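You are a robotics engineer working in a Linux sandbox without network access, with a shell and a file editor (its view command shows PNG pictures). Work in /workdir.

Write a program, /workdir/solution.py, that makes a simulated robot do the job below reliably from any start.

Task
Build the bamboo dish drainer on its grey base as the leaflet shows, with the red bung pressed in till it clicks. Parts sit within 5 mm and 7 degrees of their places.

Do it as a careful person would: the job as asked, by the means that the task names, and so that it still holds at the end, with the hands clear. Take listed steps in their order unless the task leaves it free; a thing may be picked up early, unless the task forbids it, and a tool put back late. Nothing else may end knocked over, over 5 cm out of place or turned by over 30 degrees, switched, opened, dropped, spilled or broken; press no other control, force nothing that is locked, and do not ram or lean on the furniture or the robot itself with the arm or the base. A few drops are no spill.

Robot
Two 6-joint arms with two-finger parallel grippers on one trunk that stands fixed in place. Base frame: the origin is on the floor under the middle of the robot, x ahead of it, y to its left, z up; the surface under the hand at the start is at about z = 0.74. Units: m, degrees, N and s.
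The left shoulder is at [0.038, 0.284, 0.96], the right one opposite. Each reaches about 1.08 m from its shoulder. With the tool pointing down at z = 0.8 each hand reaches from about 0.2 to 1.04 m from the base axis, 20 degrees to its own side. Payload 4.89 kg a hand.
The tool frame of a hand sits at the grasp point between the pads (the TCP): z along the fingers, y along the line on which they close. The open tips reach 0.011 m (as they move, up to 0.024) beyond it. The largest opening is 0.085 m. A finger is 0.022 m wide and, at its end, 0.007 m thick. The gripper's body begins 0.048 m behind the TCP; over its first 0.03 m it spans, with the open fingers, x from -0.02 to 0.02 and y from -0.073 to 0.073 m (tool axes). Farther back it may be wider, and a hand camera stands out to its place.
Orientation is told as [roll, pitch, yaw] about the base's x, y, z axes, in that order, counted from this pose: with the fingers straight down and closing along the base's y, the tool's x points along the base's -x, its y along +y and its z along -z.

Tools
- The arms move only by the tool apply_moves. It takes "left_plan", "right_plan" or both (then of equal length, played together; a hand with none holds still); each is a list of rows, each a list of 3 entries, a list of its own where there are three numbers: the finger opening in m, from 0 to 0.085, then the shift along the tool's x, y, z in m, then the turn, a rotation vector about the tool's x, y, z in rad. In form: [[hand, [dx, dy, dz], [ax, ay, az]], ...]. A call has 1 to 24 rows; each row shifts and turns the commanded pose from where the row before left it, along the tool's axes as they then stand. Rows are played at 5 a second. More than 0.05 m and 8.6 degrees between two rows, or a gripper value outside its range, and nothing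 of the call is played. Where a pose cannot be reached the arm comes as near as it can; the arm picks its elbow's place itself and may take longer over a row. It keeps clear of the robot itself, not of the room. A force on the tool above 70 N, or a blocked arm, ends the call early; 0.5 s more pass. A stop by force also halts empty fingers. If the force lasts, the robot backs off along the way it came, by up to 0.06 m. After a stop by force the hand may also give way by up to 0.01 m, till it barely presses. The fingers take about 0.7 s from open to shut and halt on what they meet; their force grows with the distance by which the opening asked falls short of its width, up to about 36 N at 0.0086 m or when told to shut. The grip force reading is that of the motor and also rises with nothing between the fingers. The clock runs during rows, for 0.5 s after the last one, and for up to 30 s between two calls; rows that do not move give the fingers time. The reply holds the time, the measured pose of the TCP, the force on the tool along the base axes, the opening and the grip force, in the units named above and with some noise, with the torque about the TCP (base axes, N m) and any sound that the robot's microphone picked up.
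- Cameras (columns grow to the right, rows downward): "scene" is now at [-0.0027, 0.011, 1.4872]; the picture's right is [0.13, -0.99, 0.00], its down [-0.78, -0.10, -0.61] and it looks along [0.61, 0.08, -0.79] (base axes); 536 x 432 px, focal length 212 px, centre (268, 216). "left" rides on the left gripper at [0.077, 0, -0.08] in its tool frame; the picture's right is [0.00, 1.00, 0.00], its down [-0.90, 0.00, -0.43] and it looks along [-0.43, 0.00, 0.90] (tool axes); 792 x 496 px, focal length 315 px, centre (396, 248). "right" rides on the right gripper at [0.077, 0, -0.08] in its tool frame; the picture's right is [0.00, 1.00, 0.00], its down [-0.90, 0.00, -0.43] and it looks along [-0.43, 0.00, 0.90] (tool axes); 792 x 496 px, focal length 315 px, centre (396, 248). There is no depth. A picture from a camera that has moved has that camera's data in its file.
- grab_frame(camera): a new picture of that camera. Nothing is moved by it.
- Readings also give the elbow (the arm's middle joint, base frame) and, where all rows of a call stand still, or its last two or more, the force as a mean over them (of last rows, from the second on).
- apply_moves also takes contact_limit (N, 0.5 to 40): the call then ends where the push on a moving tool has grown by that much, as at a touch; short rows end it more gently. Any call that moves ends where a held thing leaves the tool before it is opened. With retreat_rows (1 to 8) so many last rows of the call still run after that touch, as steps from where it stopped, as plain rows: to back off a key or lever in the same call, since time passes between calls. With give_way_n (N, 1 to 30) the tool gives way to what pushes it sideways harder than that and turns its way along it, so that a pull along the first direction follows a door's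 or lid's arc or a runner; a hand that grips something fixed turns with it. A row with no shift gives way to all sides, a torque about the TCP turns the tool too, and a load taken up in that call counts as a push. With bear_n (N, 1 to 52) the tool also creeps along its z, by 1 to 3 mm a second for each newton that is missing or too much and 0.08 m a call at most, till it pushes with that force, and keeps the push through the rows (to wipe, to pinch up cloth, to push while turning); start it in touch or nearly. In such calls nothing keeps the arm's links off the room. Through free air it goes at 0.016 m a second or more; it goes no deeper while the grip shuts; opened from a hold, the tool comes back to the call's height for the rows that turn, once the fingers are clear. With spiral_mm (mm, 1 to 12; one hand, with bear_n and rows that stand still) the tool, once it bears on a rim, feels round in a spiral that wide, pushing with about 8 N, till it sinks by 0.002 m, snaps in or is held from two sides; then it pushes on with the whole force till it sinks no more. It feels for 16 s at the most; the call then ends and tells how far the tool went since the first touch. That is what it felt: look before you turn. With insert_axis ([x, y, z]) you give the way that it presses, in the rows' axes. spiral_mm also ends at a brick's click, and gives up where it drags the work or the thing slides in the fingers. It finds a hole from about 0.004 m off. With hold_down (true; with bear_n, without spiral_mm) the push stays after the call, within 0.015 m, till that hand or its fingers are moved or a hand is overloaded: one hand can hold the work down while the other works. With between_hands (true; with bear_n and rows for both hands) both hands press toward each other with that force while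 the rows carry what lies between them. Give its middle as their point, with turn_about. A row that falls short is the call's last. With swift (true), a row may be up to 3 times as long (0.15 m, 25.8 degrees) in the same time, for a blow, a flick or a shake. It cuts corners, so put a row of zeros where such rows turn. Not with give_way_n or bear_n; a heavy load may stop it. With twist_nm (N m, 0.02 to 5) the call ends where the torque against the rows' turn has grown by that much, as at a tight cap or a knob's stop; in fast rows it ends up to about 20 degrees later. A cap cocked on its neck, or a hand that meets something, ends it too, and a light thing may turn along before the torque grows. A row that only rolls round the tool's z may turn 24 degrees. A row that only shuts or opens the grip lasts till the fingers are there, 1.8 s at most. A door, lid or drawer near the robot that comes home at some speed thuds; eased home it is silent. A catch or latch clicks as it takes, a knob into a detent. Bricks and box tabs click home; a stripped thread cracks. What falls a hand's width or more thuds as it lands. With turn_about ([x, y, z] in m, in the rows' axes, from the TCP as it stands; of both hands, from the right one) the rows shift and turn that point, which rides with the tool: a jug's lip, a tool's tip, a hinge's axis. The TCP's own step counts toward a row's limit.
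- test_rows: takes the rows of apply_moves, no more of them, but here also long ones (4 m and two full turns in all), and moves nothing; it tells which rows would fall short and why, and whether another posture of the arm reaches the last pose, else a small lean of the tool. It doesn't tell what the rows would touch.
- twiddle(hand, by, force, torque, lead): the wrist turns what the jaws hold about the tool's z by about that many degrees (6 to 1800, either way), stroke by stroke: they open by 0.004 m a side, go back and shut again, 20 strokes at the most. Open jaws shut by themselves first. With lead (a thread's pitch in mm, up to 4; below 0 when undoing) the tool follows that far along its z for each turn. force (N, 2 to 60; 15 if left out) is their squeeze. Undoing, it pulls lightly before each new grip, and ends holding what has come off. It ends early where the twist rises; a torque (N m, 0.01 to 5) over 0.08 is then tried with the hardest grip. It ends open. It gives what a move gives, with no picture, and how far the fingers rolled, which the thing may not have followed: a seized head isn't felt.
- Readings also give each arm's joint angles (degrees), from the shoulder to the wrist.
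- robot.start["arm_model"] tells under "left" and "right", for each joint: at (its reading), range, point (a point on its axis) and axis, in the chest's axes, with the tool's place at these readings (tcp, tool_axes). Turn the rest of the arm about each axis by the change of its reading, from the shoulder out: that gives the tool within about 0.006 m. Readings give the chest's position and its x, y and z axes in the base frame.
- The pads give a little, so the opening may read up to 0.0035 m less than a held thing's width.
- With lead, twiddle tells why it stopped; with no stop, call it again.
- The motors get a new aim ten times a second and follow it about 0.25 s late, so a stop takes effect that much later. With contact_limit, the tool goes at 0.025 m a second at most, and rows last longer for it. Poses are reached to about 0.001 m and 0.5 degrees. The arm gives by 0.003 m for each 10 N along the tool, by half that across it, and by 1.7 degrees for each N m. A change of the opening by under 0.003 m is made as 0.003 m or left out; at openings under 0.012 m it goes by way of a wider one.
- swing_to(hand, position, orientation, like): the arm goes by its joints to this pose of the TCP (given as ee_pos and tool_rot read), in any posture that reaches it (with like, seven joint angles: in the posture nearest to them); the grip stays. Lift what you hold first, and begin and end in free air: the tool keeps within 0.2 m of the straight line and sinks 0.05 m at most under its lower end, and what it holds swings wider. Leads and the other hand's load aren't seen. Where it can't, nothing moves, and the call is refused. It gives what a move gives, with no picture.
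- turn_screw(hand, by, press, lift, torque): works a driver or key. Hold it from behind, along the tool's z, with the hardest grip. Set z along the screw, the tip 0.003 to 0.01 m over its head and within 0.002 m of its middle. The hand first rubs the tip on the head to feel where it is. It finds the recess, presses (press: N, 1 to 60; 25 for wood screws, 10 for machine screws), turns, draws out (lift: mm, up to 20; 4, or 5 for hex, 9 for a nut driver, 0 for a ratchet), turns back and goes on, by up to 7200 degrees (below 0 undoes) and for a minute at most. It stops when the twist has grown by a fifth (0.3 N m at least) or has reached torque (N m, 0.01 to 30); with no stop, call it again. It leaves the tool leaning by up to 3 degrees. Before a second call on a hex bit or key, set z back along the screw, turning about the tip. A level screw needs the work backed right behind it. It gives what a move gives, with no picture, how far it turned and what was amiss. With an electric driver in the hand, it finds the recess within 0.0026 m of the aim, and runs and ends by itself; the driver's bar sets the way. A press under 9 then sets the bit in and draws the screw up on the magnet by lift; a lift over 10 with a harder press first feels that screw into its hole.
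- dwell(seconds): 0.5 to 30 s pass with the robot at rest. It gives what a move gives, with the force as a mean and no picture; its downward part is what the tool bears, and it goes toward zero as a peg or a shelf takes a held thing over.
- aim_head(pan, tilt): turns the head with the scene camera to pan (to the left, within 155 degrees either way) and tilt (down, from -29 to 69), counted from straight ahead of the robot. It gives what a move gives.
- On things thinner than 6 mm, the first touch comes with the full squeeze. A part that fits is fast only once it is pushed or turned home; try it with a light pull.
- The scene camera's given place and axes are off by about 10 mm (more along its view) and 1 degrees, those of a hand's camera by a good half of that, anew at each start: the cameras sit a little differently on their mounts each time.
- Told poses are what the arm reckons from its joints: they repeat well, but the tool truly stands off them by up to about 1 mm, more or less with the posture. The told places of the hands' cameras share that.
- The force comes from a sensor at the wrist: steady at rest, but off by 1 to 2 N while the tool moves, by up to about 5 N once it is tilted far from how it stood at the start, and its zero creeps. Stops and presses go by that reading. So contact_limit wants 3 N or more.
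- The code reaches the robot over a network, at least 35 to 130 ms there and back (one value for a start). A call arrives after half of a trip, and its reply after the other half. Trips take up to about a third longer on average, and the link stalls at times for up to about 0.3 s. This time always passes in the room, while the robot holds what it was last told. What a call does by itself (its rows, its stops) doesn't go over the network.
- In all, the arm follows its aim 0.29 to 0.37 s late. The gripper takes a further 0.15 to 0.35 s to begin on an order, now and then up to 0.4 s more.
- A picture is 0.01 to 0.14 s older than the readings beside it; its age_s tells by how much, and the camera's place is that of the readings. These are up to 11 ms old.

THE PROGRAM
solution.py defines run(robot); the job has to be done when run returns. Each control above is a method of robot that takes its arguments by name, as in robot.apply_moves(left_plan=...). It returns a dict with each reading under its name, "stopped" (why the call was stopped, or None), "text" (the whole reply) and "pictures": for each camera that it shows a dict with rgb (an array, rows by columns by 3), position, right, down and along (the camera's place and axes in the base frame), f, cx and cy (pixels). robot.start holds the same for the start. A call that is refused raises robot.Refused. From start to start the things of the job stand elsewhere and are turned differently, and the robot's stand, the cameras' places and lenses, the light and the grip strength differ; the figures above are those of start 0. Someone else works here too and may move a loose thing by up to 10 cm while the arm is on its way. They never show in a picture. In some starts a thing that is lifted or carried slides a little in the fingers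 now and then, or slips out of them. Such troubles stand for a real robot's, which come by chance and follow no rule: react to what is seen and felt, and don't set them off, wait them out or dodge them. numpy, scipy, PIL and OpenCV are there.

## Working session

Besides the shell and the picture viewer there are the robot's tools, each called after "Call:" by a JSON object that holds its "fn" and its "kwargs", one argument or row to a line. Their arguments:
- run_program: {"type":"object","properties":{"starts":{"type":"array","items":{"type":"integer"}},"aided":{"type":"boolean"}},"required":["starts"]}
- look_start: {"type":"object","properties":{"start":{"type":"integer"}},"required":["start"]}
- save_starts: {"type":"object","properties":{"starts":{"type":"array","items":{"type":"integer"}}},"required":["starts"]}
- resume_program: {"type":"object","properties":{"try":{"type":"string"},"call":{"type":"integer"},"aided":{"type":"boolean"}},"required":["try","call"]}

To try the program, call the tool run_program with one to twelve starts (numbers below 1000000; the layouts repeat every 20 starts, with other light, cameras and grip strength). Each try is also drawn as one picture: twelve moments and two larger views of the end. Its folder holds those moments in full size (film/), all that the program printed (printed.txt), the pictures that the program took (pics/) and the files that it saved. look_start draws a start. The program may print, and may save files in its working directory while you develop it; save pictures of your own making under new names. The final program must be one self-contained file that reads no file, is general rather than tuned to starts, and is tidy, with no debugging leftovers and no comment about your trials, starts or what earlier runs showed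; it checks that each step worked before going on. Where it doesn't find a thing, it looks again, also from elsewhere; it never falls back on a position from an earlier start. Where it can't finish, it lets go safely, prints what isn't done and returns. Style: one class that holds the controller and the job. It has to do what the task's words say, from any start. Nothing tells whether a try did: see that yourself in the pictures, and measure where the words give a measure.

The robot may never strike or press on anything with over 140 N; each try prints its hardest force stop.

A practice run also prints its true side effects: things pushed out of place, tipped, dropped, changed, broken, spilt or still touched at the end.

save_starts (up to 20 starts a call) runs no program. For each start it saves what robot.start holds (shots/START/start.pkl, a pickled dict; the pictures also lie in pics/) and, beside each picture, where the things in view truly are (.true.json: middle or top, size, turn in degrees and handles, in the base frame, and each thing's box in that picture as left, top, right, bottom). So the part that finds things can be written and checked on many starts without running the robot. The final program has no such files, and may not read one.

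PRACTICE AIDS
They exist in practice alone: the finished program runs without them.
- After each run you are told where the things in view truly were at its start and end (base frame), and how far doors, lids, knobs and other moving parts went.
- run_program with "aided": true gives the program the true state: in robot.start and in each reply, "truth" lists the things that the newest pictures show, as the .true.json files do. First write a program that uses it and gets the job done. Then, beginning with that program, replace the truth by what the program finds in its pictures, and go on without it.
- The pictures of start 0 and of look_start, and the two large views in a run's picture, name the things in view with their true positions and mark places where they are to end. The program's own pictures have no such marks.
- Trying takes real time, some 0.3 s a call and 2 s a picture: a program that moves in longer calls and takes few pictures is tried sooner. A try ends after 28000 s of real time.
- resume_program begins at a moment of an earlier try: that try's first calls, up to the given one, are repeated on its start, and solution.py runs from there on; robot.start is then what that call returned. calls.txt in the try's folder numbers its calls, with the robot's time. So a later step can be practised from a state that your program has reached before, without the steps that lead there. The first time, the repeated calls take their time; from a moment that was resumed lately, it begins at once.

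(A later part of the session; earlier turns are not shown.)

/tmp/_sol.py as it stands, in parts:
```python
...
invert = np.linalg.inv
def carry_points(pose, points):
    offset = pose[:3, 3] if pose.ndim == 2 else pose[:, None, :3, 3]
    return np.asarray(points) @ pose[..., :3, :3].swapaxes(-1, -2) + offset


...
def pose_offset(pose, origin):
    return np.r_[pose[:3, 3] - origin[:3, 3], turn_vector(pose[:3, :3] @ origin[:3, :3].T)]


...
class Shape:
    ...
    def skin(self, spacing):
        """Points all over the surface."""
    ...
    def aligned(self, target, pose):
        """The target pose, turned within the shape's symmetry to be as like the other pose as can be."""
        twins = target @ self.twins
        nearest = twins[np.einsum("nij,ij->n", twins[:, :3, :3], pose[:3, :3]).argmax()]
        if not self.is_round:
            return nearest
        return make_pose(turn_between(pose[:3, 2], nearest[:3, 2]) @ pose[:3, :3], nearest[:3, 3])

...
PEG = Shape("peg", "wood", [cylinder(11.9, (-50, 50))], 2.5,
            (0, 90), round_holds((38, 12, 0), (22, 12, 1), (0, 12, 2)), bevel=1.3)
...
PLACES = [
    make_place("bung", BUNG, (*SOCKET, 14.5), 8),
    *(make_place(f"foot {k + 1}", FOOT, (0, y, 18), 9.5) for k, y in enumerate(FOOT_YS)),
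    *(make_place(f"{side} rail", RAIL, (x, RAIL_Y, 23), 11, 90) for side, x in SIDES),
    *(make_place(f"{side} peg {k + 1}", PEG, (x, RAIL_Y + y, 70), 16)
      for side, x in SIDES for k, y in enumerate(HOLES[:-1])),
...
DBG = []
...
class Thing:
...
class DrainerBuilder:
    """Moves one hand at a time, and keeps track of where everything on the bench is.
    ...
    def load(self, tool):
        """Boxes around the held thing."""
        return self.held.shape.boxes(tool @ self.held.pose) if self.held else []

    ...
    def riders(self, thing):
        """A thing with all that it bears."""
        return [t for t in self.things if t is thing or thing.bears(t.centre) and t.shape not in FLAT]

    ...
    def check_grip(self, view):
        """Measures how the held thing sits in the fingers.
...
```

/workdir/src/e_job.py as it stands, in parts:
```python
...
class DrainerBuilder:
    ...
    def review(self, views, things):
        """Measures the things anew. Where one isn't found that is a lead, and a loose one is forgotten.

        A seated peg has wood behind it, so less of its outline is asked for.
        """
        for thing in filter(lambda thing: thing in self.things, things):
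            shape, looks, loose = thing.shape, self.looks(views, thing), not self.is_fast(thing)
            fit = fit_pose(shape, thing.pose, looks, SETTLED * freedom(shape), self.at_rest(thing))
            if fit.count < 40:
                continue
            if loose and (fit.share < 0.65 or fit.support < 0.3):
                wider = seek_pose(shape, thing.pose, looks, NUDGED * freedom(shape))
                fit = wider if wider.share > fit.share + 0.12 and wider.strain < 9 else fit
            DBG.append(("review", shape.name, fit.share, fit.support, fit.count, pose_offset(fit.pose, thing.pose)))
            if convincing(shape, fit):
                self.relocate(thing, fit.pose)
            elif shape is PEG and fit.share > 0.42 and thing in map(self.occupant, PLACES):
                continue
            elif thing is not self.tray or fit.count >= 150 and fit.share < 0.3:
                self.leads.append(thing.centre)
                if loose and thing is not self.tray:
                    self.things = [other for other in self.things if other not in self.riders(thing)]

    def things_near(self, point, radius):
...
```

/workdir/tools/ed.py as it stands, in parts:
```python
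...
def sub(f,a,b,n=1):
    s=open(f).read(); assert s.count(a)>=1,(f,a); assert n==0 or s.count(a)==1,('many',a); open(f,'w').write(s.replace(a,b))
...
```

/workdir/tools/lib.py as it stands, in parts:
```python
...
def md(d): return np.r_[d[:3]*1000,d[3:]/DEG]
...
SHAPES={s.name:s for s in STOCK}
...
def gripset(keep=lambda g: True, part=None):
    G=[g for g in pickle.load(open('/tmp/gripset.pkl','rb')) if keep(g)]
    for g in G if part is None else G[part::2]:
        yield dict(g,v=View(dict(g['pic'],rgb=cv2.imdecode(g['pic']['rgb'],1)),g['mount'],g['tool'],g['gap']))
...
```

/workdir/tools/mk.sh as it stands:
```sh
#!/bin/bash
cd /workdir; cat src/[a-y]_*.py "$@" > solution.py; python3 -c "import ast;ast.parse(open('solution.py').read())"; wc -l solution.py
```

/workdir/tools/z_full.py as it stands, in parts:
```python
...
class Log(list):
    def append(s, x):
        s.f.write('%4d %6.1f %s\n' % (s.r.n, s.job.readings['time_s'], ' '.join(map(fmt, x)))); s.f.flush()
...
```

```bash
cd /workdir && cat > /tmp/e1.py <<'EOF'
exec(open('tools/ed.py').read())
sub(E, '''            elif shape is PEG and fit.share > 0.42 and thing in map(self.occupant, PLACES):
                continue
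            elif thing is not self.tray or fit.count >= 150 and fit.share < 0.3:
                self.leads.append(thing.centre)
                if loose and thing is not self.tray:
                    self.things = [other for other in self.things if other not in self.riders(thing)]
''', '''            elif thing is self.tray or not loose:
                if fit.count >= 150 and fit.share < 0.3:
                    self.leads.append(thing.centre)
            elif not (shape is PEG and fit.share > 0.42 and thing in map(self.occupant, PLACES)):
                self.leads.append(thing.centre)
                self.things = [other for other in self.things if other not in self.riders(thing)]
''')
sub(E, '''        A seated peg has wood behind it, so less of its outline is asked for.
''', '''        The tray and what is fast on it are only doubted on plain evidence. A seated peg has wood behind it,
        so less of its outline is asked for.
''')
EOF
python3 /tmp/e1.py; cat tools/ed.py; cat tools/z_sab.py; cat tools/t_disc.py; cat tools/z_dev.py tools/z_full.py
```

```text
A,B,C,D,E,F,G=['/workdir/src/'+x for x in ('a_core.py','b_things.py','c_hand.py','d_sight.py','e_job.py','f_plan.py','g_work.py')]
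def sub(f,a,b,n=1):
    s=open(f).read(); assert s.count(a)>=1,(f,a); assert n==0 or s.count(a)==1,('many',a); open(f,'w').write(s.replace(a,b))
def between(f,a,b,new):
    s=open(f).read(); i=s.index(a); j=s.index(b,i) if b else len(s); open(f,'w').write(s[:i]+new+s[j:])

_travel = DrainerBuilder.travel
def travel(self, target):
    if not hasattr(self, 'sab'):
        rng = np.random.default_rng(int(abs(sum(self.robot.start['left_ee_pos']) + sum(self.robot.start['right_ee_pos'])) * 1e4) + SALT)
        self.sab = {}
        for group in GROUPS:
            name = group[rng.integers(len(group))]
            self.sab[name, int(rng.integers({'peg': 10, 'post': 2, 'foot': 2, 'rail': 2}.get(name, 1))) + 1] = rng.uniform(-.15, 1)
        self.carried = collections.Counter(); self.last = None
    if self.held and self.held is not self.last:
        self.last = self.held; self.carried[self.held.shape.name] += 1
        share = self.sab.pop((self.held.shape.name, self.carried[self.held.shape.name]), None)
        if share is not None:
            across = self.route(target)
            if share > 0: self.glide([across[0], *across[1:int(share * len(across)) + 1]])
            DBG.append(('SAB', self.held.shape.name, float(share), (self.tool() @ self.held.pose)[:3, 3] - self.bench[:3, 3]))
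            self.robot.apply_moves(**{self.hand + '_plan': [[min(self.gap + .012, .085), [0, 0, 0], [0, 0, 0]]] * 3})
            self.move([], rest=4)
    _travel(self, target)
DrainerBuilder.travel = travel
SALT = 1
GROUPS = (('bung', 'foot', 'rail'), ('peg', 'peg', 'post', 'cup'))
# offline calibration and discovery on logged first surveys: t_disc.py part seeds runs...
exec(open('/workdir/tools/lib.py').read())
def truth(k):
    T=json.load(open(glob.glob(f'shots/{k%20}/pics/*scene.true.json')[0])); return T if isinstance(T,list) else T.get('things',T)
GAIN=float(os.environ.get('GAIN',0))
if GAIN:
    _init=View.__init__
    def init(s,p,*a):
        w=np.percentile(p['rgb'][...,1],80)
        _init(s,dict(p,rgb=np.clip(p['rgb']*(GAIN/w),0,255).round()),*a)
    View.__init__=init
runs=sorted(sum((glob.glob('runs/%s*'%r) for r in sys.argv[3:]),[]))
for d in runs[int(sys.argv[1])::2]:
    L=readlog(d); P=[n for n in range(len(L)) if L[n][0]=="grab_frame" and L[n][1]["camera"]!="scene"]; k=int(d.split('start')[1])
    if len(P)<12 or 'snap' not in L[P[6]][2]: continue
    for seed in range(int(sys.argv[2])):
        RANDOM=np.random.default_rng(seed); DBG.clear(); t=time.time()
        job=jobat(L,P[0])[0]; job.use=lambda h:None; pics=iter(P)
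        def look_around(*a):
            out=[]
            for _ in range(3):
                v=jobat(L,next(pics))[1]; c=jobat(L,P[0])[0]
                out.append(v); v.mount=job.mounts[v.hand]
                sn=[L[n][2]['snap'] for n in P][look_around.n]; look_around.n+=1
                fix=job.corrections[v.hand]@invert(sn.get('corrections',{v.hand:np.eye(4)})[v.hand])
                v.tool=fix@v.tool; v.hand_boxes=[(fix@p,h) for p,h in v.hand_boxes]
            return out
        look_around.n=0; job.look_around=look_around
        try: job.calibrate_arms()
        except Mishap as e: print(d,e); continue
        for y in (.38,-.37): job.survey(carry_points(job.bench,(-.04,y,0)))
        E=[]; X=[x for x in DBG if x[0] in SHAPES]; C=[x for x in DBG if x[0]=='cal']
        for T in truth(k):
            c=[np.array(x.centre-T['centre'])*1000 for x in job.things if x.shape.name in T['name'].split()[-1]]
            E.append(min(c,key=np.linalg.norm) if c else np.ones(3)*99)
        print(d[5:].replace('_start','s'),round(time.time()-t),'cal',[round(100*min(c[3:])) for c in C],((C[1][2]-C[0][2])[:3,3]*1000).round(1),{s.name: job.missing(s) for s in STOCK if job.missing(s)},'err',abs(np.array(E)).max(0).round(1),' '.join('%s%.0f'%(n[:3],100*min(s for m,s,*c in X if m==n)) for n in sorted({x[0] for x in X})),'up',[round(float(t.pose[2,2]),1) for t in job.things if t.shape in(FOOT,RAIL,CUP,BUNG) and t.pose[2,2]<.97],flush=True)


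# ---- development wrapper
import pickle, time, traceback
np.set_printoptions(precision=2, suppress=True, linewidth=200)
class Recorder:
    def __init__(s, r):
        s._r = r; s.start = r.start; s.Refused = r.Refused; s.f = open('log.pkl', 'wb'); s.n = 0; s.dump('start', {}, r.start)
    def dump(s, name, kw, rep):
        rep = dict(rep); rep['pictures'] = {k: dict(p, rgb=cv2.imencode('.png', np.asarray(p['rgb']))[1]) for k, p in rep.get('pictures', {}).items()}
        pickle.dump((name, kw, rep), s.f); s.f.flush()
    def __getattr__(s, name):
        def call(**kw):
            rep = getattr(s._r, name)(**kw); s.n += 1; s.dump(name, kw, dict(rep, snap=snapshot(s.job)) if name == 'grab_frame' else rep); return rep
        return call
def md(d): return np.r_[d[:3]*1000, d[3:]/DEG]
def show(job):
    for t in job.things: print('  ', t.shape.name, t.centre*1000, 'axis', t.pose[:3, 2], 'yaw %.1f' % (heading(t.pose)/DEG))
def snapshot(job):
    return dict(things=[(t.shape.name, t.pose.copy()) for t in job.things], held=(job.held.shape.name, job.held.pose.copy()) if job.held else None,
                mounts={h: m.copy() for h, m in job.mounts.items()}, told=job.told, corrections=dict(job.corrections), bench=job.bench, hand=job.hand)
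def fmt(x):
    if isinstance(x, np.ndarray) and x.shape == (6,): return str(md(x))
    if isinstance(x, np.ndarray) and x.shape == (3,): return str(x*1000)
    if isinstance(x, np.ndarray) and x.shape == (4, 4): return str(x[:3, 3]*1000) + str(x[:3, 2])
    if isinstance(x, float): return '%.2f' % x
    if isinstance(x, SimpleNamespace) and hasattr(x, 'grip'):
        t0 = x.thing.pose @ x.twin @ x.grip.tool if x.thing is not DBG.job.held else DBG.job.aim; t1 = x.goal @ x.grip.tool
        f = lambda t: 'lean %2.0f roll %4.0f' % (angle_between(t[:3, 2], -EZ)/DEG, arm_posture(x.hand, t).roll/DEG)
        return '%s %s %s c%.1f w%.0f open %s at %s | %s | %s' % (x.place.name if x.place else 'STAGE ' + x.thing.shape.name, x.hand, '', x.cost, x.grip.width*1000, [round((o or 0)*1000) for o in x.openings], x.thing.centre*1000, f(t0), f(t1))
    return str(x)
class Log(list):
    def append(s, x):
        s.f.write('%4d %6.1f %s\n' % (s.r.n, s.job.readings['time_s'], ' '.join(map(fmt, x)))); s.f.flush()
def run(robot):
    global DBG
    if not all(h in robot.start.get('pictures', {}) for h in HANDS):
        robot.start = dict(robot.start, pictures={h: robot.grab_frame(camera=h)['pictures'][h] for h in HANDS})
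    r = Recorder(robot); r.job = job = DrainerBuilder(r)
    DBG = Log(); DBG.f = open('dbg.txt', 'w'); DBG.r = r; DBG.job = job
    try: job.build()
    except Exception: traceback.print_exc()
    print('calls', r.n, 't', job.readings['time_s'])
    pickle.dump(([(t.shape.name, t.pose) for t in job.things], job.mounts, job.bench), open('state.pkl', 'wb'))
```

```bash
cd /workdir && cat tools/lib.py; cat tools/t_5013.py; cat tools/summ.py | head -60; ls runs | tail -30; df -h . | tail -1
```

```text
import glob,pickle,sys,time,json,os
_src=''.join(open(f).read() for f in sorted(glob.glob('/workdir/src/[a-y]_*.py')))
open('/tmp/_sol.py','w').write(_src)
exec(compile(_src,'/tmp/_sol.py','exec'))
np.set_printoptions(precision=2,suppress=True,linewidth=200)
def campose(p): return make_pose(Rotation.from_matrix(np.c_[p['right'],p['down'],p['along']]).as_matrix(),p['position'])
def toolof(st,h): return make_pose(Rotation.from_euler('xyz',st[h+'_tool_rot'],degrees=True).as_matrix()@TOOL_DOWN,st[h+'_ee_pos'])
def md(d): return np.r_[d[:3]*1000,d[3:]/DEG]
def draw(v,items,s=2,crop=True,pad=12):
    """items: (shape,pose,boxes,carrier)"""
    S=[(Sighting(sh,p,v,b,c),p) for sh,p,b,c in items]; S=[x for x in S if len(x[0].points)]
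    lo,hi=np.array([0,0]),np.array(v.rgb.shape[1::-1])
    if crop and S:
        uv=np.vstack([v.project(carry_points(g.carrier@p,g.points)) for g,p in S]); lo=np.maximum(uv.min(0)-pad,0).astype(int); hi=(uv.max(0)+pad).astype(int)
    im=cv2.resize(np.clip(255*(v.rgb[lo[1]:hi[1],lo[0]:hi[0],::-1]/255)**.8,0,255).astype('u1'),None,fx=s,fy=s,interpolation=cv2.INTER_CUBIC)
    for g,p in S:
        m,w,_,_=g.measure(p,1.5)
        for q,mi,wi in zip(v.project(carry_points(g.carrier@p,g.points)),m,w):
            c=(255,0,0) if wi<.3 else (0,255,0) if abs(mi)<.8 else (0,0,255)
            x,y=((q-lo+.5)*s-.5).round().astype(int); k=2 if s>1.5 else 1; im[max(y,0):y+k,max(x,0):x+k]=c
    return np.ascontiguousarray(im[::-1,::-1] if v.gap is not None else im)
def tile(ims,W=1600):
    rows=[];cur=[];w=0
    for im in ims:
        im=im[:,:W]
        if w+im.shape[1]>W: rows.append(cur);cur=[];w=0
        cur.append(im);w+=im.shape[1]
    rows.append(cur); out=[]
    for r in rows:
        h=max(i.shape[0] for i in r); x=np.hstack([np.pad(i,((0,h-i.shape[0]),(0,0),(0,0))) for i in r]); out.append(np.pad(x,((0,0),(0,W-x.shape[1]),(0,0))))
    return np.vstack(out)
def label(im,t): cv2.putText(im,str(t),(2,14),0,.5,(0,255,255),2); return im
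def readlog(d):
    out=[]
    with open(d+'/log.pkl','rb') as f:
        while True:
            try: out.append(pickle.load(f))
            except Exception: break
    return out
def decode(rep):
    rep=dict(rep); rep['pictures']={k:dict(p,rgb=cv2.imdecode(p['rgb'],1)) for k,p in rep.get('pictures',{}).items()}; return rep
class Done(Exception): pass
class Replay:
    class Refused(Exception): pass
    def __init__(s,d): s.log=readlog(d); s.start=decode(s.log[0][2]); s.n=0
    def __getattr__(s,name):
        def call(**kw):
            s.n+=1
            if s.n>=len(s.log): raise Done()
            if s.log[s.n][0]!=name: raise Done('diverged %d %s %s'%(s.n,name,s.log[s.n][0]))
            return decode(s.log[s.n][2])
        return call
def show(job):
    for t in job.things: print('  ', t.shape.name, t.centre*1000, 'axis', t.pose[:3, 2], 'yaw %.1f' % (heading(t.pose)/DEG))
SHAPES={s.name:s for s in STOCK}
def jobat(L,n):
    """the job's state just before the picture of call n, and that view"""
    rep=decode(L[n][2]); sn=rep['snap']; m=n
    while 'time_s' not in L[m][2] or L[m][0]=='grab_frame': m-=1
    job=DrainerBuilder(SimpleNamespace(start=decode(L[0][2]),Refused=Replay.Refused)); job.readings=L[m][2]
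    job.mounts,job.told,job.bench,job.hand=sn['mounts'],sn['told'],sn['bench'],sn['hand']
    job.corrections=sn.get('corrections',job.corrections)
    job.aims={h:job.tool(h) for h in HANDS}
    job.things=[Thing(SHAPES[a],p.copy()) for a,p in sn['things']]; job.tray=job.things[0]
    job.held=Thing(SHAPES[sn['held'][0]],sn['held'][1].copy()) if sn['held'] else None
    job.robot=SimpleNamespace(grab_frame=lambda camera: rep)
    v=job.look(); v.hand=job.hand
    return job,v
def gripset(keep=lambda g: True, part=None):
    G=[g for g in pickle.load(open('/tmp/gripset.pkl','rb')) if keep(g)]
    for g in G if part is None else G[part::2]:
        yield dict(g,v=View(dict(g['pic'],rgb=cv2.imdecode(g['pic']['rgb'],1)),g['mount'],g['tool'],g['gap']))
def picview(run,n,h,gap,sn):
    p=json.load(open(f'/workdir/runs/{run}/pics/{n:03d}_{h}.json')); p['rgb']=cv2.imread(f'/workdir/runs/{run}/pics/{n:03d}_{h}.png')[...,::-1].copy()
    tool=sn['corrections'][h]@camera_pose(p)@invert(sn['told'][h])
    return View(p,sn['mounts'][h],tool,gap)
def lastsnap(run): return [r['snap'] for n,k,r in readlog('/workdir/runs/'+run) if 'snap' in r][-1]
exec(open('/workdir/tools/lib.py').read())
import builtins
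L=readlog('/workdir/runs/043_start5013')
job,_=jobat(L,331); sn=L[331][2]['snap']
job.held.grip=[g for g in grips(CUP) if g.cost==0 and abs(g.tool[:3,:3]-TOOL_DOWN).max()<.01][0]
R='042_start5013'
def V(ns,h='right',gap=.0545): return [picview(R,n,h,gap,sn) for n in ns]
def fmt(x):
    if isinstance(x, np.ndarray) and x.shape == (6,): return str(md(x).round(1))
    if isinstance(x, np.ndarray) and x.shape == (4, 4): return str((x[:3, 3]*1000).round()) + str(x[:3, 2])
    if isinstance(x, float): return '%.2f' % x
    return str(x)
def flush(all=False):
    for d in DBG:
        if all or d[0]!='review' or d[2]<0.62 or abs(d[-1][:3]).max()>.002 or abs(d[-1][3:5]).max()>2*DEG: print('   ',' '.join(map(fmt,d)))
    DBG.clear(); print('  open',[p.name for p in job.open_places()],'loose',[(t.shape.name,fmt(t.pose)) for t in job.loose_things()],'leads',len(job.leads)); job.leads=[]
job.use=lambda h: None
def survey(ns,mid,d=.36,h='right',gap=.0545):
    print('survey',ns); job.look_around=lambda m,dist: V(ns,h,gap); job.survey(mid,d); flush()
def grip(n):
    t=time.time(); job.check_grip(V([n])[0]); print('grip',n,fmt(job.held.pose),'%.1fs'%(time.time()-t)); DBG and print('   ',' '.join(map(fmt,DBG.pop())))
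for n in (378,381,384,388,391,394,397,401): grip(n)
survey((404,407,410),job.tray.centre); grip(416)
survey((419,422,425),job.tray.centre); grip(431)
survey((434,438,441),job.tray.centre); grip(446)
survey((449,452,455),job.tray.centre)
job.held=None
survey((462,465,468),np.array([.5,.06,.74]),gap=.085)
B=lambda k: carry_points(job.bench,(*LOOKOUTS[k],0))
survey((472,475,478),B(0),.45,'left',.085)
survey((483,486,489),B(1),.45,gap=.085)
survey((492,495,498),B(2),.45,gap=.085)
survey((502,505,509),B(3),.45,gap=.085)
import sys,glob,collections
for d in sorted(glob.glob('/workdir/runs/%s_start*'%sys.argv[1]),key=lambda s:int(s.split('start')[1])):
    cur=None; taps=collections.Counter(); out=[]; snap=False; slides=[]
    for l in open(d+'/dbg.txt'):
        w=l.replace('[',' ').replace(']',' ').split()
        if w[2]=='plan':
            cur=' '.join(w[3:w.index('left') if 'left' in w else w.index('right')])
            if cur.startswith('STAGE'): out.append(w[0]+':'+cur)
        if w[2]=='aim': taps[cur]+=1
        if w[2]=='TROUBLE': out.append(w[0]+':!'+' '.join(w[3:])[:60])
        if w[2]=='SAB': out.append(w[0]+':'+' '.join(w[2:]))
        if 'snap' in w: snap=True
        if w[2]=='grip' and (abs(float(w[9]))>1.6 or abs(float(w[7]))>1.6 or float(w[4])<.6): slides.append('%s:%s(%s,%s,%s|%s)'%(w[0],w[3],w[7],w[9],w[11],w[4]))
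    print(d.split('start')[1],'snap' if snap else 'NO SNAP',{k:v for k,v in taps.items() if v>1},out,' '.join(slides))
040_start3065
040_start3080
040_start3089
040_start3112
041_start2072
041_start3002
041_start3006
041_start3008
041_start3017
041_start3041
041_start3047
041_start3074
041_start3078
041_start3084
041_start3099
041_start3106
042_start5000
042_start5002
042_start5003
042_start5005
042_start5008
042_start5009
042_start5010
042_start5011
042_start5013
042_start5015
042_start5016
042_start5019
043_start5011
043_start5013
/dev/vda        252G   15G   67G  18% /
```

```bash
cd /workdir && export OMP_NUM_THREADS=1 && (timeout 560 python3 tools/t_disc.py 0 1 041 040 > /tmp/d0.txt 2>&1 & timeout 560 python3 tools/t_disc.py 1 1 041 040 > /tmp/d1.txt 2>&1; wait); cat /tmp/d0.txt /tmp/d1.txt | cut -c1-190
```

```text
040s1002 43 cal [80, 88] [-0.1  0.8 -0.7] {} err [1.3 1.7 0.4] bun83 cup69 foo97 mat90 peg92 pos87 rac78 rai96 up []
040s3001 44 cal [90, 94] [-0.7 -0.1 -0.7] {} err [0.9 1.1 0.5] bun85 cup87 foo96 mat93 peg98 pos96 rac86 rai100 up [-0.4]
040s3043 44 cal [88, 92] [ 0.9 -0.1  1.3] {} err [1.3 1.2 0.4] bun87 cup79 foo96 mat85 peg100 pos94 rac82 rai97 up []
040s3056 43 cal [87, 94] [ 1.2 -0.1  1.2] {} err [1.3 0.7 0.9] bun86 cup76 foo97 mat93 peg99 pos96 rac81 rai98 up []
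040s3065 45 cal [83, 90] [-0.9  1.  -0.5] {} err [1.9 3.3 0.9] bun89 cup89 foo97 mat98 peg86 pos92 rac83 rai98 up []
040s3089 38 cal [83, 94] [ 0.4 -0.3 -0. ] {} err [1.1 1.  0.2] bun91 cup89 foo97 mat90 peg97 pos97 rac86 rai97 up [1.0]
041s2072 40 cal [82, 92] [ 0.1  0.4 -0.1] {} err [0.9 1.4 0.2] bun92 cup87 foo97 mat85 peg97 pos92 rac86 rai96 up [-0.4]
041s3006 39 cal [85, 91] [-0.4  0.   0. ] {} err [1.4 0.8 0.2] bun90 cup88 foo97 mat91 peg98 pos96 rac85 rai99 up []
041s3017 41 cal [86, 92] [-0.5  0.1  0.1] {} err [2.6 0.9 1.8] bun88 cup84 foo97 mat86 peg100 pos95 rac79 rai96 up [0.0, 1.0]
041s3047 42 cal [83, 93] [ 0.1 -0.1 -0.1] {} err [1.  0.9 0.4] bun91 cup87 foo97 mat92 peg95 pos96 rac87 rai95 up [-0.4]
041s3078 41 cal [84, 93] [-0.2 -0.2 -0.6] {} err [0.9 0.9 0.1] bun93 cup71 foo95 mat90 peg98 pos96 rac85 rai99 up []
041s3099 40 cal [89, 92] [-0.  -0.6  0.7] {} err [0.9 0.7 0.9] bun79 cup79 foo97 mat87 peg95 pos93 rac80 rai98 up []
040s3000 44 cal [86, 87] [ 2.  -0.2 -0.4] {} err [2.1 0.6 1.1] bun90 cup81 foo96 mat84 peg91 pos92 rac85 rai95 up [-0.4]
040s3031 45 cal [87, 93] [ 0.3 -1.3  0.5] {} err [0.9 1.9 0.1] bun86 cup82 foo97 mat99 peg98 pos95 rac85 rai99 up []
040s3048 45 cal [83, 89] [-0.2 -0.3 -0.2] {} err [1.7 1.9 0.8] bun88 cup84 foo87 mat85 peg92 pos95 rac87 rai96 up []
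040s3063 41 cal [82, 93] [-0.5 -1.2  0.3] {} err [0.6 0.9 0.3] bun90 cup80 foo96 mat84 peg98 pos91 rac85 rai97 up []
040s3080 42 cal [86, 87] [ 0.1 -1.3 -1. ] {} err [1.4 1.5 0.2] bun82 cup80 foo95 mat92 peg96 pos94 rac83 rai90 up [-0.4]
040s3112 45 cal [83, 92] [-0.3  1.3  0.2] {'bung': 1} err [1.7 0.8 0.4] cup81 foo98 mat86 peg98 pos94 rac82 rai97 up []
041s3002 41 cal [77, 89] [ 1.  -1.2 -0.5] {} err [1.4 2.7 0.8] bun90 cup88 foo96 mat82 peg97 pos94 rac87 rai91 up []
041s3008 43 cal [90, 93] [ 0.1  0.3 -0.6] {} err [1.  0.6 0.1] bun83 cup78 foo88 mat92 peg99 pos95 rac85 rai96 up []
041s3041 41 cal [88, 91] [ 0.2 -0.5 -1.3] {} err [1.3 1.7 0.5] bun84 cup70 foo96 mat92 peg97 pos92 rac84 rai97 up [-0.4]
041s3074 41 cal [85, 93] [-0.9 -0.1 -0.4] {} err [0.7 0.7 0.5] bun84 cup75 foo98 mat83 peg92 pos94 rac81 rai97 up []
041s3084 41 cal [82, 92] [-1.  -1.1  0. ] {} err [1.7 1.4 0.2] bun89 cup88 foo97 mat96 peg90 pos96 rac84 rai96 up []
041s3106 39 cal [86, 92] [-1.8  0.2 -0.4] {} err [3.4 2.8 0.2] bun88 cup85 foo96 mat84 peg96 pos94 rac83 rai98 up []
```

```bash
cd /workdir && export OMP_NUM_THREADS=1 && cat tools/gripset2.py | head -40; python3 - <<'EOF'
import pickle,collections
G=pickle.load(open('/tmp/gripset.pkl','rb')); print(len(G),G[0].keys(),collections.Counter(g['name'] if 'name' in g else g.get('shape') for g in G))
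EOF
```

```text
exec(open('/workdir/tools/lib.py').read())
out=[]; rng=np.random.default_rng(1)
for d in sorted(glob.glob('runs/0[2-4][0-9]_start*')):
    if not os.path.exists(d+'/dbg.txt'): continue
    L=readlog(d); prev=None
    for l in open(d+'/dbg.txt'):
        l=l.replace('[',' ').replace(']',' ').split()
        if len(l)<3: continue
        if l[2]=='plan': prev='first'
        if l[2]=='grip' and prev=='first':
            prev=None
            n=int(l[0]); rep=L[n][2]
            if 'snap' not in rep or not rep['snap']['held']: continue
            if rng.random()>dict(peg=.12,post=.3,foot=.3,rail=.3).get(l[3],1): continue
            job,v=jobat(L,n); off=np.array(l[7:13],float)*np.repeat([MM,DEG],3)
            out.append(dict(run=d[5:].replace('_start','s'),n=n,shape=job.held.shape.name,pose=job.held.pose,true=nudged(job.held.pose,off),share=float(l[4]),pic=rep['pictures'][job.hand],mount=v.mount,hand=v.hand,tool=v.tool,gap=v.gap))
for run,dev,h,shape,gap,ns in (('042_start5011','043_start5011','left',FOOT,.017,(134,136,140,143,146,150)),('042_start5013','043_start5013','right',CUP,.0545,(378,381,384,388,391,394,397,401,404,407,416,419,431,446))):
    sn=lastsnap(dev); g=[g for g in grips(shape) if g.cost==0 and abs(g.tool[:3,:3]-TOOL_DOWN).max()<.01][0]
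    for n in ns:
        v=picview(run,n,h,gap,sn); p=json.load(open(f'/workdir/runs/{run}/pics/{n:03d}_{h}.json')); p['rgb']=cv2.imencode('.png',cv2.imread(f'/workdir/runs/{run}/pics/{n:03d}_{h}.png')[...,::-1])[1]
        out.append(dict(run=run,n=n,shape=shape.name,pose=invert(g.tool),true=None,share=0,pic=p,mount=v.mount,hand=h,tool=v.tool,gap=gap))
pickle.dump(out,open('/tmp/gripset.pkl','wb')); print(len(out), collections.Counter(o['shape'] for o in out))
370 dict_keys(['run', 'n', 'shape', 'pose', 'true', 'share', 'pic', 'mount', 'hand', 'tool', 'gap']) Counter({'bung': 93, 'foot': 75, 'cup': 71, 'peg': 59, 'post': 38, 'rail': 34})
```

```bash
cd /workdir && export OMP_NUM_THREADS=1 && cat > tools/t_grip.py <<'EOF'
exec(open('/workdir/tools/lib.py').read())
stats=collections.defaultdict(list)
for g in gripset(part=int(sys.argv[1])):
    sh=SHAPES[g['shape']]; held=Thing(sh,g['pose'].copy()); held.grip=SimpleNamespace(tool=invert(g['pose']))
    job=SimpleNamespace(held=held); DBG.clear(); msg=''
    try: DrainerBuilder.check_grip(job,g['v'])
    except Mishap as e: msg='MISHAP'
    share=DBG[-1][2]; stats[sh.name].append(share)
    ref=g['true'] if g['true'] is not None else g['pose']
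    d=abs(carry_points(held.pose,sh.skin(.005))-carry_points(sh.aligned(ref,held.pose),sh.skin(.005))).max()*1000
    if g['true'] is None or d>1.5 or share<.62 or msg: print(g['run'],g['n'],sh.name,'share %.2f was %.2f'%(share,g['share']),'d %.1f'%d,md(pose_offset(held.pose,g['pose'])).round(1),msg)
print({k:np.percentile(v,[0,10,50]).round(2) for k,v in stats.items()})
EOF
(python3 tools/t_grip.py 0 > /tmp/g0.txt 2>&1 & python3 tools/t_grip.py 1 > /tmp/g1.txt 2>&1; wait); cat /tmp/g0.txt /tmp/g1.txt | sort | cut -c1-220
```

```text
028s400 101 bung share 0.61 was 0.61 d 0.0 [-1.   0.   2.4 -0.  -1.8  0.1] 
041s3041 96 bung share 0.58 was 0.58 d 0.0 [-0.4 -0.   0.3  0.  -0.4 -0.1] 
041s3047 72 bung share 0.61 was 0.61 d 0.0 [-0.6  0.   2.1  0.  -0.4  0. ] 
042_start5011 134 foot share 0.69 was 0.00 d 34.2 [-18.7  -0.5  12.6   0.5  14.6   1.4] MISHAP
042_start5011 136 foot share 0.63 was 0.00 d 37.9 [-18.3  -0.2  13.6   0.3  16.5   0.9] MISHAP
042_start5011 140 foot share 0.71 was 0.00 d 38.0 [-18.3  -0.2  13.6   0.4  16.6   0.8] MISHAP
042_start5011 143 foot share 0.68 was 0.00 d 38.0 [-18.3  -0.2  13.7   0.3  16.5   0.8] MISHAP
042_start5011 146 foot share 0.69 was 0.00 d 37.9 [-18.2  -0.2  13.5   0.4  16.5   0.7] MISHAP
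042_start5011 150 foot share 0.69 was 0.00 d 37.8 [-18.   -0.2  13.4   0.4  16.6   0.7] MISHAP
042_start5013 378 cup share 0.69 was 0.00 d 21.2 [14.4 -0.1 19.6  0.2  3.1 -0. ] MISHAP
042_start5013 381 cup share 0.72 was 0.00 d 26.0 [19.3 -0.6 17.3  0.4  7.8  0. ] MISHAP
042_start5013 384 cup share 0.69 was 0.00 d 26.5 [19.5 -0.7 17.2  0.5  8.1 -0. ] MISHAP
042_start5013 388 cup share 0.70 was 0.00 d 26.6 [19.5 -0.8 17.1  0.6  8.2 -0. ] MISHAP
042_start5013 391 cup share 0.67 was 0.00 d 27.4 [19.9 -0.6 17.   0.5  8.7  0. ] MISHAP
042_start5013 394 cup share 0.69 was 0.00 d 22.2 [17.  -0.5 19.   0.2  6.2  0. ] MISHAP
042_start5013 397 cup share 0.68 was 0.00 d 22.4 [16.7 -0.3 19.2  0.3  6.   0. ] MISHAP
042_start5013 401 cup share 0.74 was 0.00 d 26.9 [19.6 -0.8 17.3  0.6  8.4 -0. ] MISHAP
042_start5013 404 cup share 0.70 was 0.00 d 24.3 [18.2 -0.7 17.8  0.5  7.  -0. ] MISHAP
042_start5013 407 cup share 0.74 was 0.00 d 26.9 [19.7 -0.6 17.1  0.4  8.4 -0.1] MISHAP
042_start5013 416 cup share 0.94 was 0.00 d 24.7 [19.7  0.   6.  -0.4  5.9 -0. ] MISHAP
042_start5013 419 cup share 0.96 was 0.00 d 24.8 [19.7  0.1  5.8 -0.3  5.9  0. ] MISHAP
042_start5013 431 cup share 0.99 was 0.00 d 16.5 [16.2 -0.2  9.2  0.2 -0.4  0. ] MISHAP
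042_start5013 446 cup share 0.98 was 0.00 d 16.7 [16.6  0.   7.4 -0.2  0.1 -0. ] MISHAP
{'bung': array([0.61, 0.68, 0.77]), 'peg': array([0.73, 0.77, 0.83]), 'cup': array([0.67, 0.69, 0.88]), 'foot': array([0.69, 0.86, 0.93]), 'post': array([0.86, 0.87, 0.89]), 'rail': array([0.92, 0.96, 0.99])}
{'foot': array([0.63, 0.87, 0.96]), 'post': array([0.83, 0.84, 0.87]), 'bung': array([0.58, 0.7 , 0.79]), 'rail': array([0.93, 0.95, 0.98]), 'cup': array([0.69, 0.74, 0.89]), 'peg': array([0.67, 0.76, 0.82])}
```

```bash
cd /workdir && sed -i "s/^GROUPS = .*/GROUPS = (('cup',),)/" tools/z_sab.py && tools/mk.sh tools/z_dev.py tools/z_sab.py tools/z_full.py
```

```text
1900 solution.py
```

Call:
{"fn": "run_program", "kwargs": {
  "starts": [4001,4004,4007,4012,4014,4018]
}}

```text
start 4001: the program ran to its end; ended at 823 s after 416 calls; force stops 0; side effects: none; picture: runs/044_start4001/film.png
truly, at the start (base frame, m): notched drainer foot middle [0.63, 0.267, 0.76], turned -90.0 degrees; drilled drainer rail middle [0.65, 0.371, 0.761], turned 0.0 degrees; notched drainer foot middle [0.63, 0.215, 0.76], turned -90.0 degrees; drilled drainer rail middle [0.65, 0.319, 0.761], turned 0.0 degrees; plate peg middle [0.739, -0.357, 0.799], turned -87.0 degrees; plate peg middle [0.742, -0.407, 0.799], turned -87.0 degrees; plate peg middle [0.688, -0.309, 0.799], turned -87.0 degrees; plate peg middle [0.691, -0.359, 0.799], turned -87.0 degrees; plate peg middle [0.694, -0.409, 0.799], turned -87.0 degrees; tall glass post middle [0.736, -0.307, 0.823], turned -87.0 degrees; plate peg middle [0.697, -0.459, 0.799], turned -87.0 degrees; plate peg middle [0.64, -0.312, 0.799], turned -87.0 degrees; plate peg middle [0.643, -0.362, 0.799], turned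 -87.0 degrees; plate peg middle [0.646, -0.412, 0.799], turned -87.0 degrees; plate peg middle [0.649, -0.462, 0.799], turned -87.0 degrees; tall glass post middle [0.744, -0.456, 0.823], turned -87.0 degrees
truly, at the end (base frame, m): notched drainer foot middle [0.681, -0.111, 0.758], turned -90.0 degrees; drilled drainer rail middle [0.638, -0.006, 0.763], turned -90.0 degrees; notched drainer foot middle [0.679, 0.099, 0.758], turned -90.0 degrees; drilled drainer rail middle [0.722, -0.006, 0.763], turned -89.0 degrees; plate peg middle [0.638, -0.022, 0.81], turned 17.0 degrees; plate peg middle [0.638, -0.054, 0.81], turned -19.0 degrees; plate peg middle [0.722, -0.054, 0.81], turned -24.0 degrees; plate peg middle [0.637, 0.074, 0.81], turned -45.0 degrees; plate peg middle [0.637, 0.041, 0.81], turned -21.0 degrees; tall glass post middle [0.723, -0.086, 0.834], turned -76.0 degrees; plate peg middle [0.637, 0.009, 0.81], turned -13.0 degrees; plate peg middle [0.721, 0.074, 0.81], turned -60.0 degrees; plate peg middle [0.721, 0.042, 0.81], turned -14.0 degrees; plate peg middle [0.721, 0.01, 0.81], turned -10.0 degrees; plate peg middle [0.722, -0.022, 0.81], turned -29.0 degrees; tall glass post middle [0.638, -0.087, 0.834], turned -59.0 degrees
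The bung has clicked home.
Trouble: the foot has left the fingers
Trouble: the foot is no longer where it was
Trouble: the cup has left the fingers
The drainer is built.
calls 416 t 822.5

start 4004: the program ran to its end; ended at 582 s after 311 calls; force stops 0; side effects: none; picture: runs/044_start4004/film.png
truly, at the start (base frame, m): notched drainer foot middle [0.53, 0.317, 0.76], turned -90.0 degrees; drilled drainer rail middle [0.55, 0.421, 0.761], turned 0.0 degrees; notched drainer foot middle [0.53, 0.265, 0.76], turned -90.0 degrees; drilled drainer rail middle [0.55, 0.369, 0.761], turned 0.0 degrees; plate peg middle [0.659, -0.293, 0.799], turned -89.0 degrees; plate peg middle [0.66, -0.343, 0.799], turned -89.0 degrees; plate peg middle [0.61, -0.244, 0.799], turned -89.0 degrees; plate peg middle [0.611, -0.294, 0.799], turned -89.0 degrees; plate peg middle [0.612, -0.344, 0.799], turned -89.0 degrees; tall glass post middle [0.658, -0.243, 0.823], turned -89.0 degrees; plate peg middle [0.612, -0.394, 0.799], turned -89.0 degrees; plate peg middle [0.562, -0.245, 0.799], turned -89.0 degrees; plate peg middle [0.563, -0.295, 0.799], turned -89.0 degrees; plate peg middle [0.564, -0.345, 0.799], turned -89.0 degrees; plate peg middle [0.564, -0.395, 0.799], turned -89.0 degrees; tall glass post middle [0.66, -0.393, 0.823], turned -89.0 degrees
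truly, at the end (base frame, m): notched drainer foot middle [0.58, -0.062, 0.758], turned -90.0 degrees; drilled drainer rail middle [0.538, 0.042, 0.763], turned -90.0 degrees; notched drainer foot middle [0.581, 0.148, 0.758], turned -90.0 degrees; drilled drainer rail middle [0.623, 0.042, 0.763], turned -90.0 degrees; plate peg middle [0.538, 0.026, 0.81], turned 16.0 degrees; plate peg middle [0.538, -0.006, 0.81], turned -6.0 degrees; plate peg middle [0.623, -0.006, 0.81], turned -32.0 degrees; plate peg middle [0.538, 0.122, 0.81], turned -50.0 degrees; plate peg middle [0.538, 0.09, 0.81], turned -24.0 degrees; tall glass post middle [0.622, -0.038, 0.834], turned -62.0 degrees; plate peg middle [0.538, 0.058, 0.81], turned -17.0 degrees; plate peg middle [0.623, 0.122, 0.81], turned -57.0 degrees; plate peg middle [0.623, 0.09, 0.81], turned -32.0 degrees; plate peg middle [0.622, 0.058, 0.81], turned -24.0 degrees; plate peg middle [0.623, 0.026, 0.81], turned -24.0 degrees; tall glass post middle [0.538, -0.038, 0.834], turned -42.0 degrees
The bung has clicked home.
Trouble: the cup has left the fingers
The drainer is built.
calls 311 t 582.0

start 4007: the program ran to its end; ended at 675 s after 350 calls; force stops 0; side effects: none; picture: runs/044_start4007/film.png
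truly, at the start (base frame, m): notched drainer foot middle [0.53, 0.317, 0.76], turned -90.0 degrees; drilled drainer rail middle [0.562, 0.472, 0.753], turned -1.0 degrees; notched drainer foot middle [0.53, 0.265, 0.76], turned -90.0 degrees; drilled drainer rail middle [0.55, 0.369, 0.761], turned 0.0 degrees; plate peg middle [0.633, -0.303, 0.799], turned -94.0 degrees; plate peg middle [0.629, -0.353, 0.799], turned -94.0 degrees; plate peg middle [0.588, -0.25, 0.799], turned -94.0 degrees; plate peg middle [0.585, -0.299, 0.799], turned -94.0 degrees; plate peg middle [0.581, -0.349, 0.799], turned -94.0 degrees; tall glass post middle [0.636, -0.253, 0.823], turned -94.0 degrees; plate peg middle [0.578, -0.399, 0.799], turned -94.0 degrees; plate peg middle [0.54, -0.246, 0.799], turned -94.0 degrees; plate peg middle [0.537, -0.296, 0.799], turned -94.0 degrees; plate peg middle [0.533, -0.346, 0.799], turned -94.0 degrees; plate peg middle [0.53, -0.396, 0.799], turned -94.0 degrees; tall glass post middle [0.626, -0.403, 0.823], turned -94.0 degrees
truly, at the end (base frame, m): notched drainer foot middle [0.581, 0.148, 0.758], turned -90.0 degrees; drilled drainer rail middle [0.539, 0.043, 0.763], turned -90.0 degrees; notched drainer foot middle [0.581, -0.062, 0.758], turned -90.0 degrees; drilled drainer rail middle [0.623, 0.043, 0.763], turned -90.0 degrees; plate peg middle [0.539, -0.005, 0.81], turned -68.0 degrees; plate peg middle [0.539, 0.027, 0.81], turned 8.0 degrees; plate peg middle [0.539, 0.059, 0.81], turned -34.0 degrees; plate peg middle [0.539, 0.091, 0.81], turned -30.0 degrees; plate peg middle [0.539, 0.123, 0.81], turned -47.0 degrees; tall glass post middle [0.539, -0.037, 0.834], turned -60.0 degrees; plate peg middle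 [0.623, -0.005, 0.81], turned -23.0 degrees; plate peg middle [0.623, 0.027, 0.81], turned -44.0 degrees; plate peg middle [0.623, 0.058, 0.81], turned -38.0 degrees; plate peg middle [0.623, 0.09, 0.81], turned -31.0 degrees; plate peg middle [0.623, 0.122, 0.81], turned -50.0 degrees; tall glass post middle [0.623, -0.037, 0.834], turned -50.0 degrees
The bung has clicked home.
Trouble: the cup has left the fingers
The drainer is built.
calls 350 t 675.1

start 4012: the program ran to its end; ended at 651 s after 328 calls; force stops 0; side effects: none; picture: runs/044_start4012/film.png
truly, at the start (base frame, m): notched drainer foot middle [0.627, 0.411, 0.76], turned -95.0 degrees; drilled drainer rail middle [0.656, 0.512, 0.761], turned -5.0 degrees; notched drainer foot middle [0.622, 0.359, 0.76], turned -95.0 degrees; drilled drainer rail middle [0.651, 0.461, 0.761], turned -5.0 degrees; plate peg middle [0.758, -0.187, 0.799], turned -92.0 degrees; plate peg middle [0.755, -0.237, 0.799], turned -92.0 degrees; plate peg middle [0.712, -0.135, 0.799], turned -92.0 degrees; plate peg middle [0.71, -0.185, 0.799], turned -92.0 degrees; plate peg middle [0.707, -0.235, 0.799], turned -92.0 degrees; tall glass post middle [0.76, -0.137, 0.823], turned -92.0 degrees; plate peg middle [0.705, -0.285, 0.799], turned -92.0 degrees; plate peg middle [0.664, -0.133, 0.799], turned -92.0 degrees; plate peg middle [0.662, -0.183, 0.799], turned -92.0 degrees; plate peg middle [0.659, -0.233, 0.799], turned -92.0 degrees; plate peg middle [0.657, -0.283, 0.799], turned -92.0 degrees; tall glass post middle [0.753, -0.287, 0.823], turned -92.0 degrees
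truly, at the end (base frame, m): notched drainer foot middle [0.681, 0.039, 0.758], turned -90.0 degrees; drilled drainer rail middle [0.639, 0.144, 0.763], turned -90.0 degrees; notched drainer foot middle [0.68, 0.249, 0.758], turned -90.0 degrees; drilled drainer rail middle [0.723, 0.143, 0.763], turned -90.0 degrees; plate peg middle [0.639, 0.096, 0.81], turned -77.0 degrees; plate peg middle [0.639, 0.128, 0.81], turned -70.0 degrees; plate peg middle [0.638, 0.16, 0.81], turned -41.0 degrees; plate peg middle [0.638, 0.192, 0.81], turned -39.0 degrees; plate peg middle [0.639, 0.224, 0.81], turned -59.0 degrees; tall glass post middle [0.639, 0.064, 0.834], turned -70.0 degrees; plate peg middle [0.723, 0.095, 0.81], turned -31.0 degrees; plate peg middle [0.723, 0.127, 0.81], turned -48.0 degrees; plate peg middle [0.723, 0.159, 0.81], turned -37.0 degrees; plate peg middle [0.723, 0.191, 0.81], turned -39.0 degrees; plate peg middle [0.722, 0.223, 0.81], turned -28.0 degrees; tall glass post middle [0.723, 0.063, 0.834], turned -43.0 degrees
The bung has clicked home.
Trouble: the cup has left the fingers
The drainer is built.
calls 328 t 651.2

start 4014: the program ran to its end; ended at 617 s after 311 calls; force stops 0; side effects: none; picture: runs/044_start4014/film.png
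truly, at the start (base frame, m): notched drainer foot middle [0.527, 0.373, 0.76], turned -93.0 degrees; drilled drainer rail middle [0.553, 0.475, 0.761], turned -3.0 degrees; notched drainer foot middle [0.524, 0.321, 0.76], turned -93.0 degrees; drilled drainer rail middle [0.55, 0.424, 0.761], turned -3.0 degrees; plate peg middle [0.629, -0.231, 0.799], turned -88.0 degrees; plate peg middle [0.631, -0.281, 0.799], turned -88.0 degrees; plate peg middle [0.578, -0.183, 0.799], turned -88.0 degrees; plate peg middle [0.581, -0.233, 0.799], turned -88.0 degrees; plate peg middle [0.583, -0.283, 0.799], turned -88.0 degrees; tall glass post middle [0.626, -0.181, 0.823], turned -88.0 degrees; plate peg middle [0.585, -0.333, 0.799], turned -88.0 degrees; plate peg middle [0.531, -0.185, 0.799], turned -88.0 degrees; plate peg middle [0.533, -0.235, 0.799], turned -88.0 degrees; plate peg middle [0.535, -0.285, 0.799], turned -88.0 degrees; plate peg middle [0.537, -0.335, 0.799], turned -88.0 degrees; tall glass post middle [0.633, -0.331, 0.823], turned -88.0 degrees
truly, at the end (base frame, m): notched drainer foot middle [0.581, -0.011, 0.758], turned -90.0 degrees; drilled drainer rail middle [0.539, 0.094, 0.763], turned -90.0 degrees; notched drainer foot middle [0.581, 0.199, 0.758], turned -90.0 degrees; drilled drainer rail middle [0.623, 0.094, 0.763], turned -90.0 degrees; plate peg middle [0.539, 0.078, 0.81], turned -75.0 degrees; plate peg middle [0.539, 0.046, 0.81], turned -8.0 degrees; plate peg middle [0.624, 0.046, 0.81], turned -32.0 degrees; plate peg middle [0.539, 0.174, 0.81], turned -46.0 degrees; plate peg middle [0.539, 0.142, 0.81], turned -34.0 degrees; tall glass post middle [0.623, 0.014, 0.834], turned -67.0 degrees; plate peg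 middle [0.539, 0.11, 0.81], turned -25.0 degrees; plate peg middle [0.623, 0.174, 0.81], turned -73.0 degrees; plate peg middle [0.623, 0.142, 0.81], turned -38.0 degrees; plate peg middle [0.623, 0.11, 0.81], turned -25.0 degrees; plate peg middle [0.623, 0.078, 0.81], turned -39.0 degrees; tall glass post middle [0.539, 0.014, 0.834], turned -49.0 degrees
The bung has clicked home.
Trouble: the cup has left the fingers
The drainer is built.
calls 311 t 617.4

start 4018: the program ran to its end; ended at 608 s after 314 calls; force stops 0; side effects: none; picture: runs/044_start4018/film.png
truly, at the start (base frame, m): notched drainer foot middle [0.63, 0.255, 0.76], turned 87.0 degrees; drilled drainer rail middle [0.7, 0.371, 0.761], turned 0.0 degrees; notched drainer foot middle [0.68, 0.215, 0.76], turned -90.0 degrees; drilled drainer rail middle [0.7, 0.319, 0.761], turned 0.0 degrees; plate peg middle [0.806, -0.35, 0.799], turned -95.0 degrees; plate peg middle [0.802, -0.4, 0.799], turned -95.0 degrees; plate peg middle [0.763, -0.296, 0.799], turned -95.0 degrees; plate peg middle [0.758, -0.346, 0.799], turned -95.0 degrees; plate peg middle [0.754, -0.396, 0.799], turned -95.0 degrees; tall glass post middle [0.81, -0.3, 0.823], turned -95.0 degrees; plate peg middle [0.749, -0.446, 0.799], turned -95.0 degrees; plate peg middle [0.715, -0.292, 0.799], turned -95.0 degrees; plate peg middle [0.71, -0.342, 0.799], turned -95.0 degrees; plate peg middle [0.706, -0.392, 0.799], turned -95.0 degrees; plate peg middle [0.702, -0.441, 0.799], turned -95.0 degrees; tall glass post middle [0.797, -0.45, 0.823], turned -95.0 degrees
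truly, at the end (base frame, m): notched drainer foot middle [0.731, 0.098, 0.758], turned 90.0 degrees; drilled drainer rail middle [0.689, -0.007, 0.763], turned -90.0 degrees; notched drainer foot middle [0.731, -0.112, 0.758], turned -90.0 degrees; drilled drainer rail middle [0.773, -0.007, 0.763], turned -90.0 degrees; plate peg middle [0.689, -0.055, 0.81], turned -75.0 degrees; plate peg middle [0.689, -0.023, 0.81], turned 16.0 degrees; plate peg middle [0.689, 0.009, 0.81], turned -27.0 degrees; plate peg middle [0.69, 0.041, 0.81], turned -24.0 degrees; plate peg middle [0.689, 0.073, 0.81], turned -53.0 degrees; tall glass post middle [0.689, -0.087, 0.834], turned -77.0 degrees; plate peg middle [0.774, -0.055, 0.81], turned -28.0 degrees; plate peg middle [0.773, 0.009, 0.81], turned -35.0 degrees; plate peg middle [0.773, 0.041, 0.81], turned -25.0 degrees; plate peg middle [0.773, 0.073, 0.81], turned -37.0 degrees; tall glass post middle [0.773, -0.087, 0.834], turned -73.0 degrees; steel cutlery pot middle [0.76, -0.172, 0.793], turned -43.0 degrees
The bung has clicked home.
Trouble: the cup has left the fingers
The drainer is built.
calls 314 t 608.2
```

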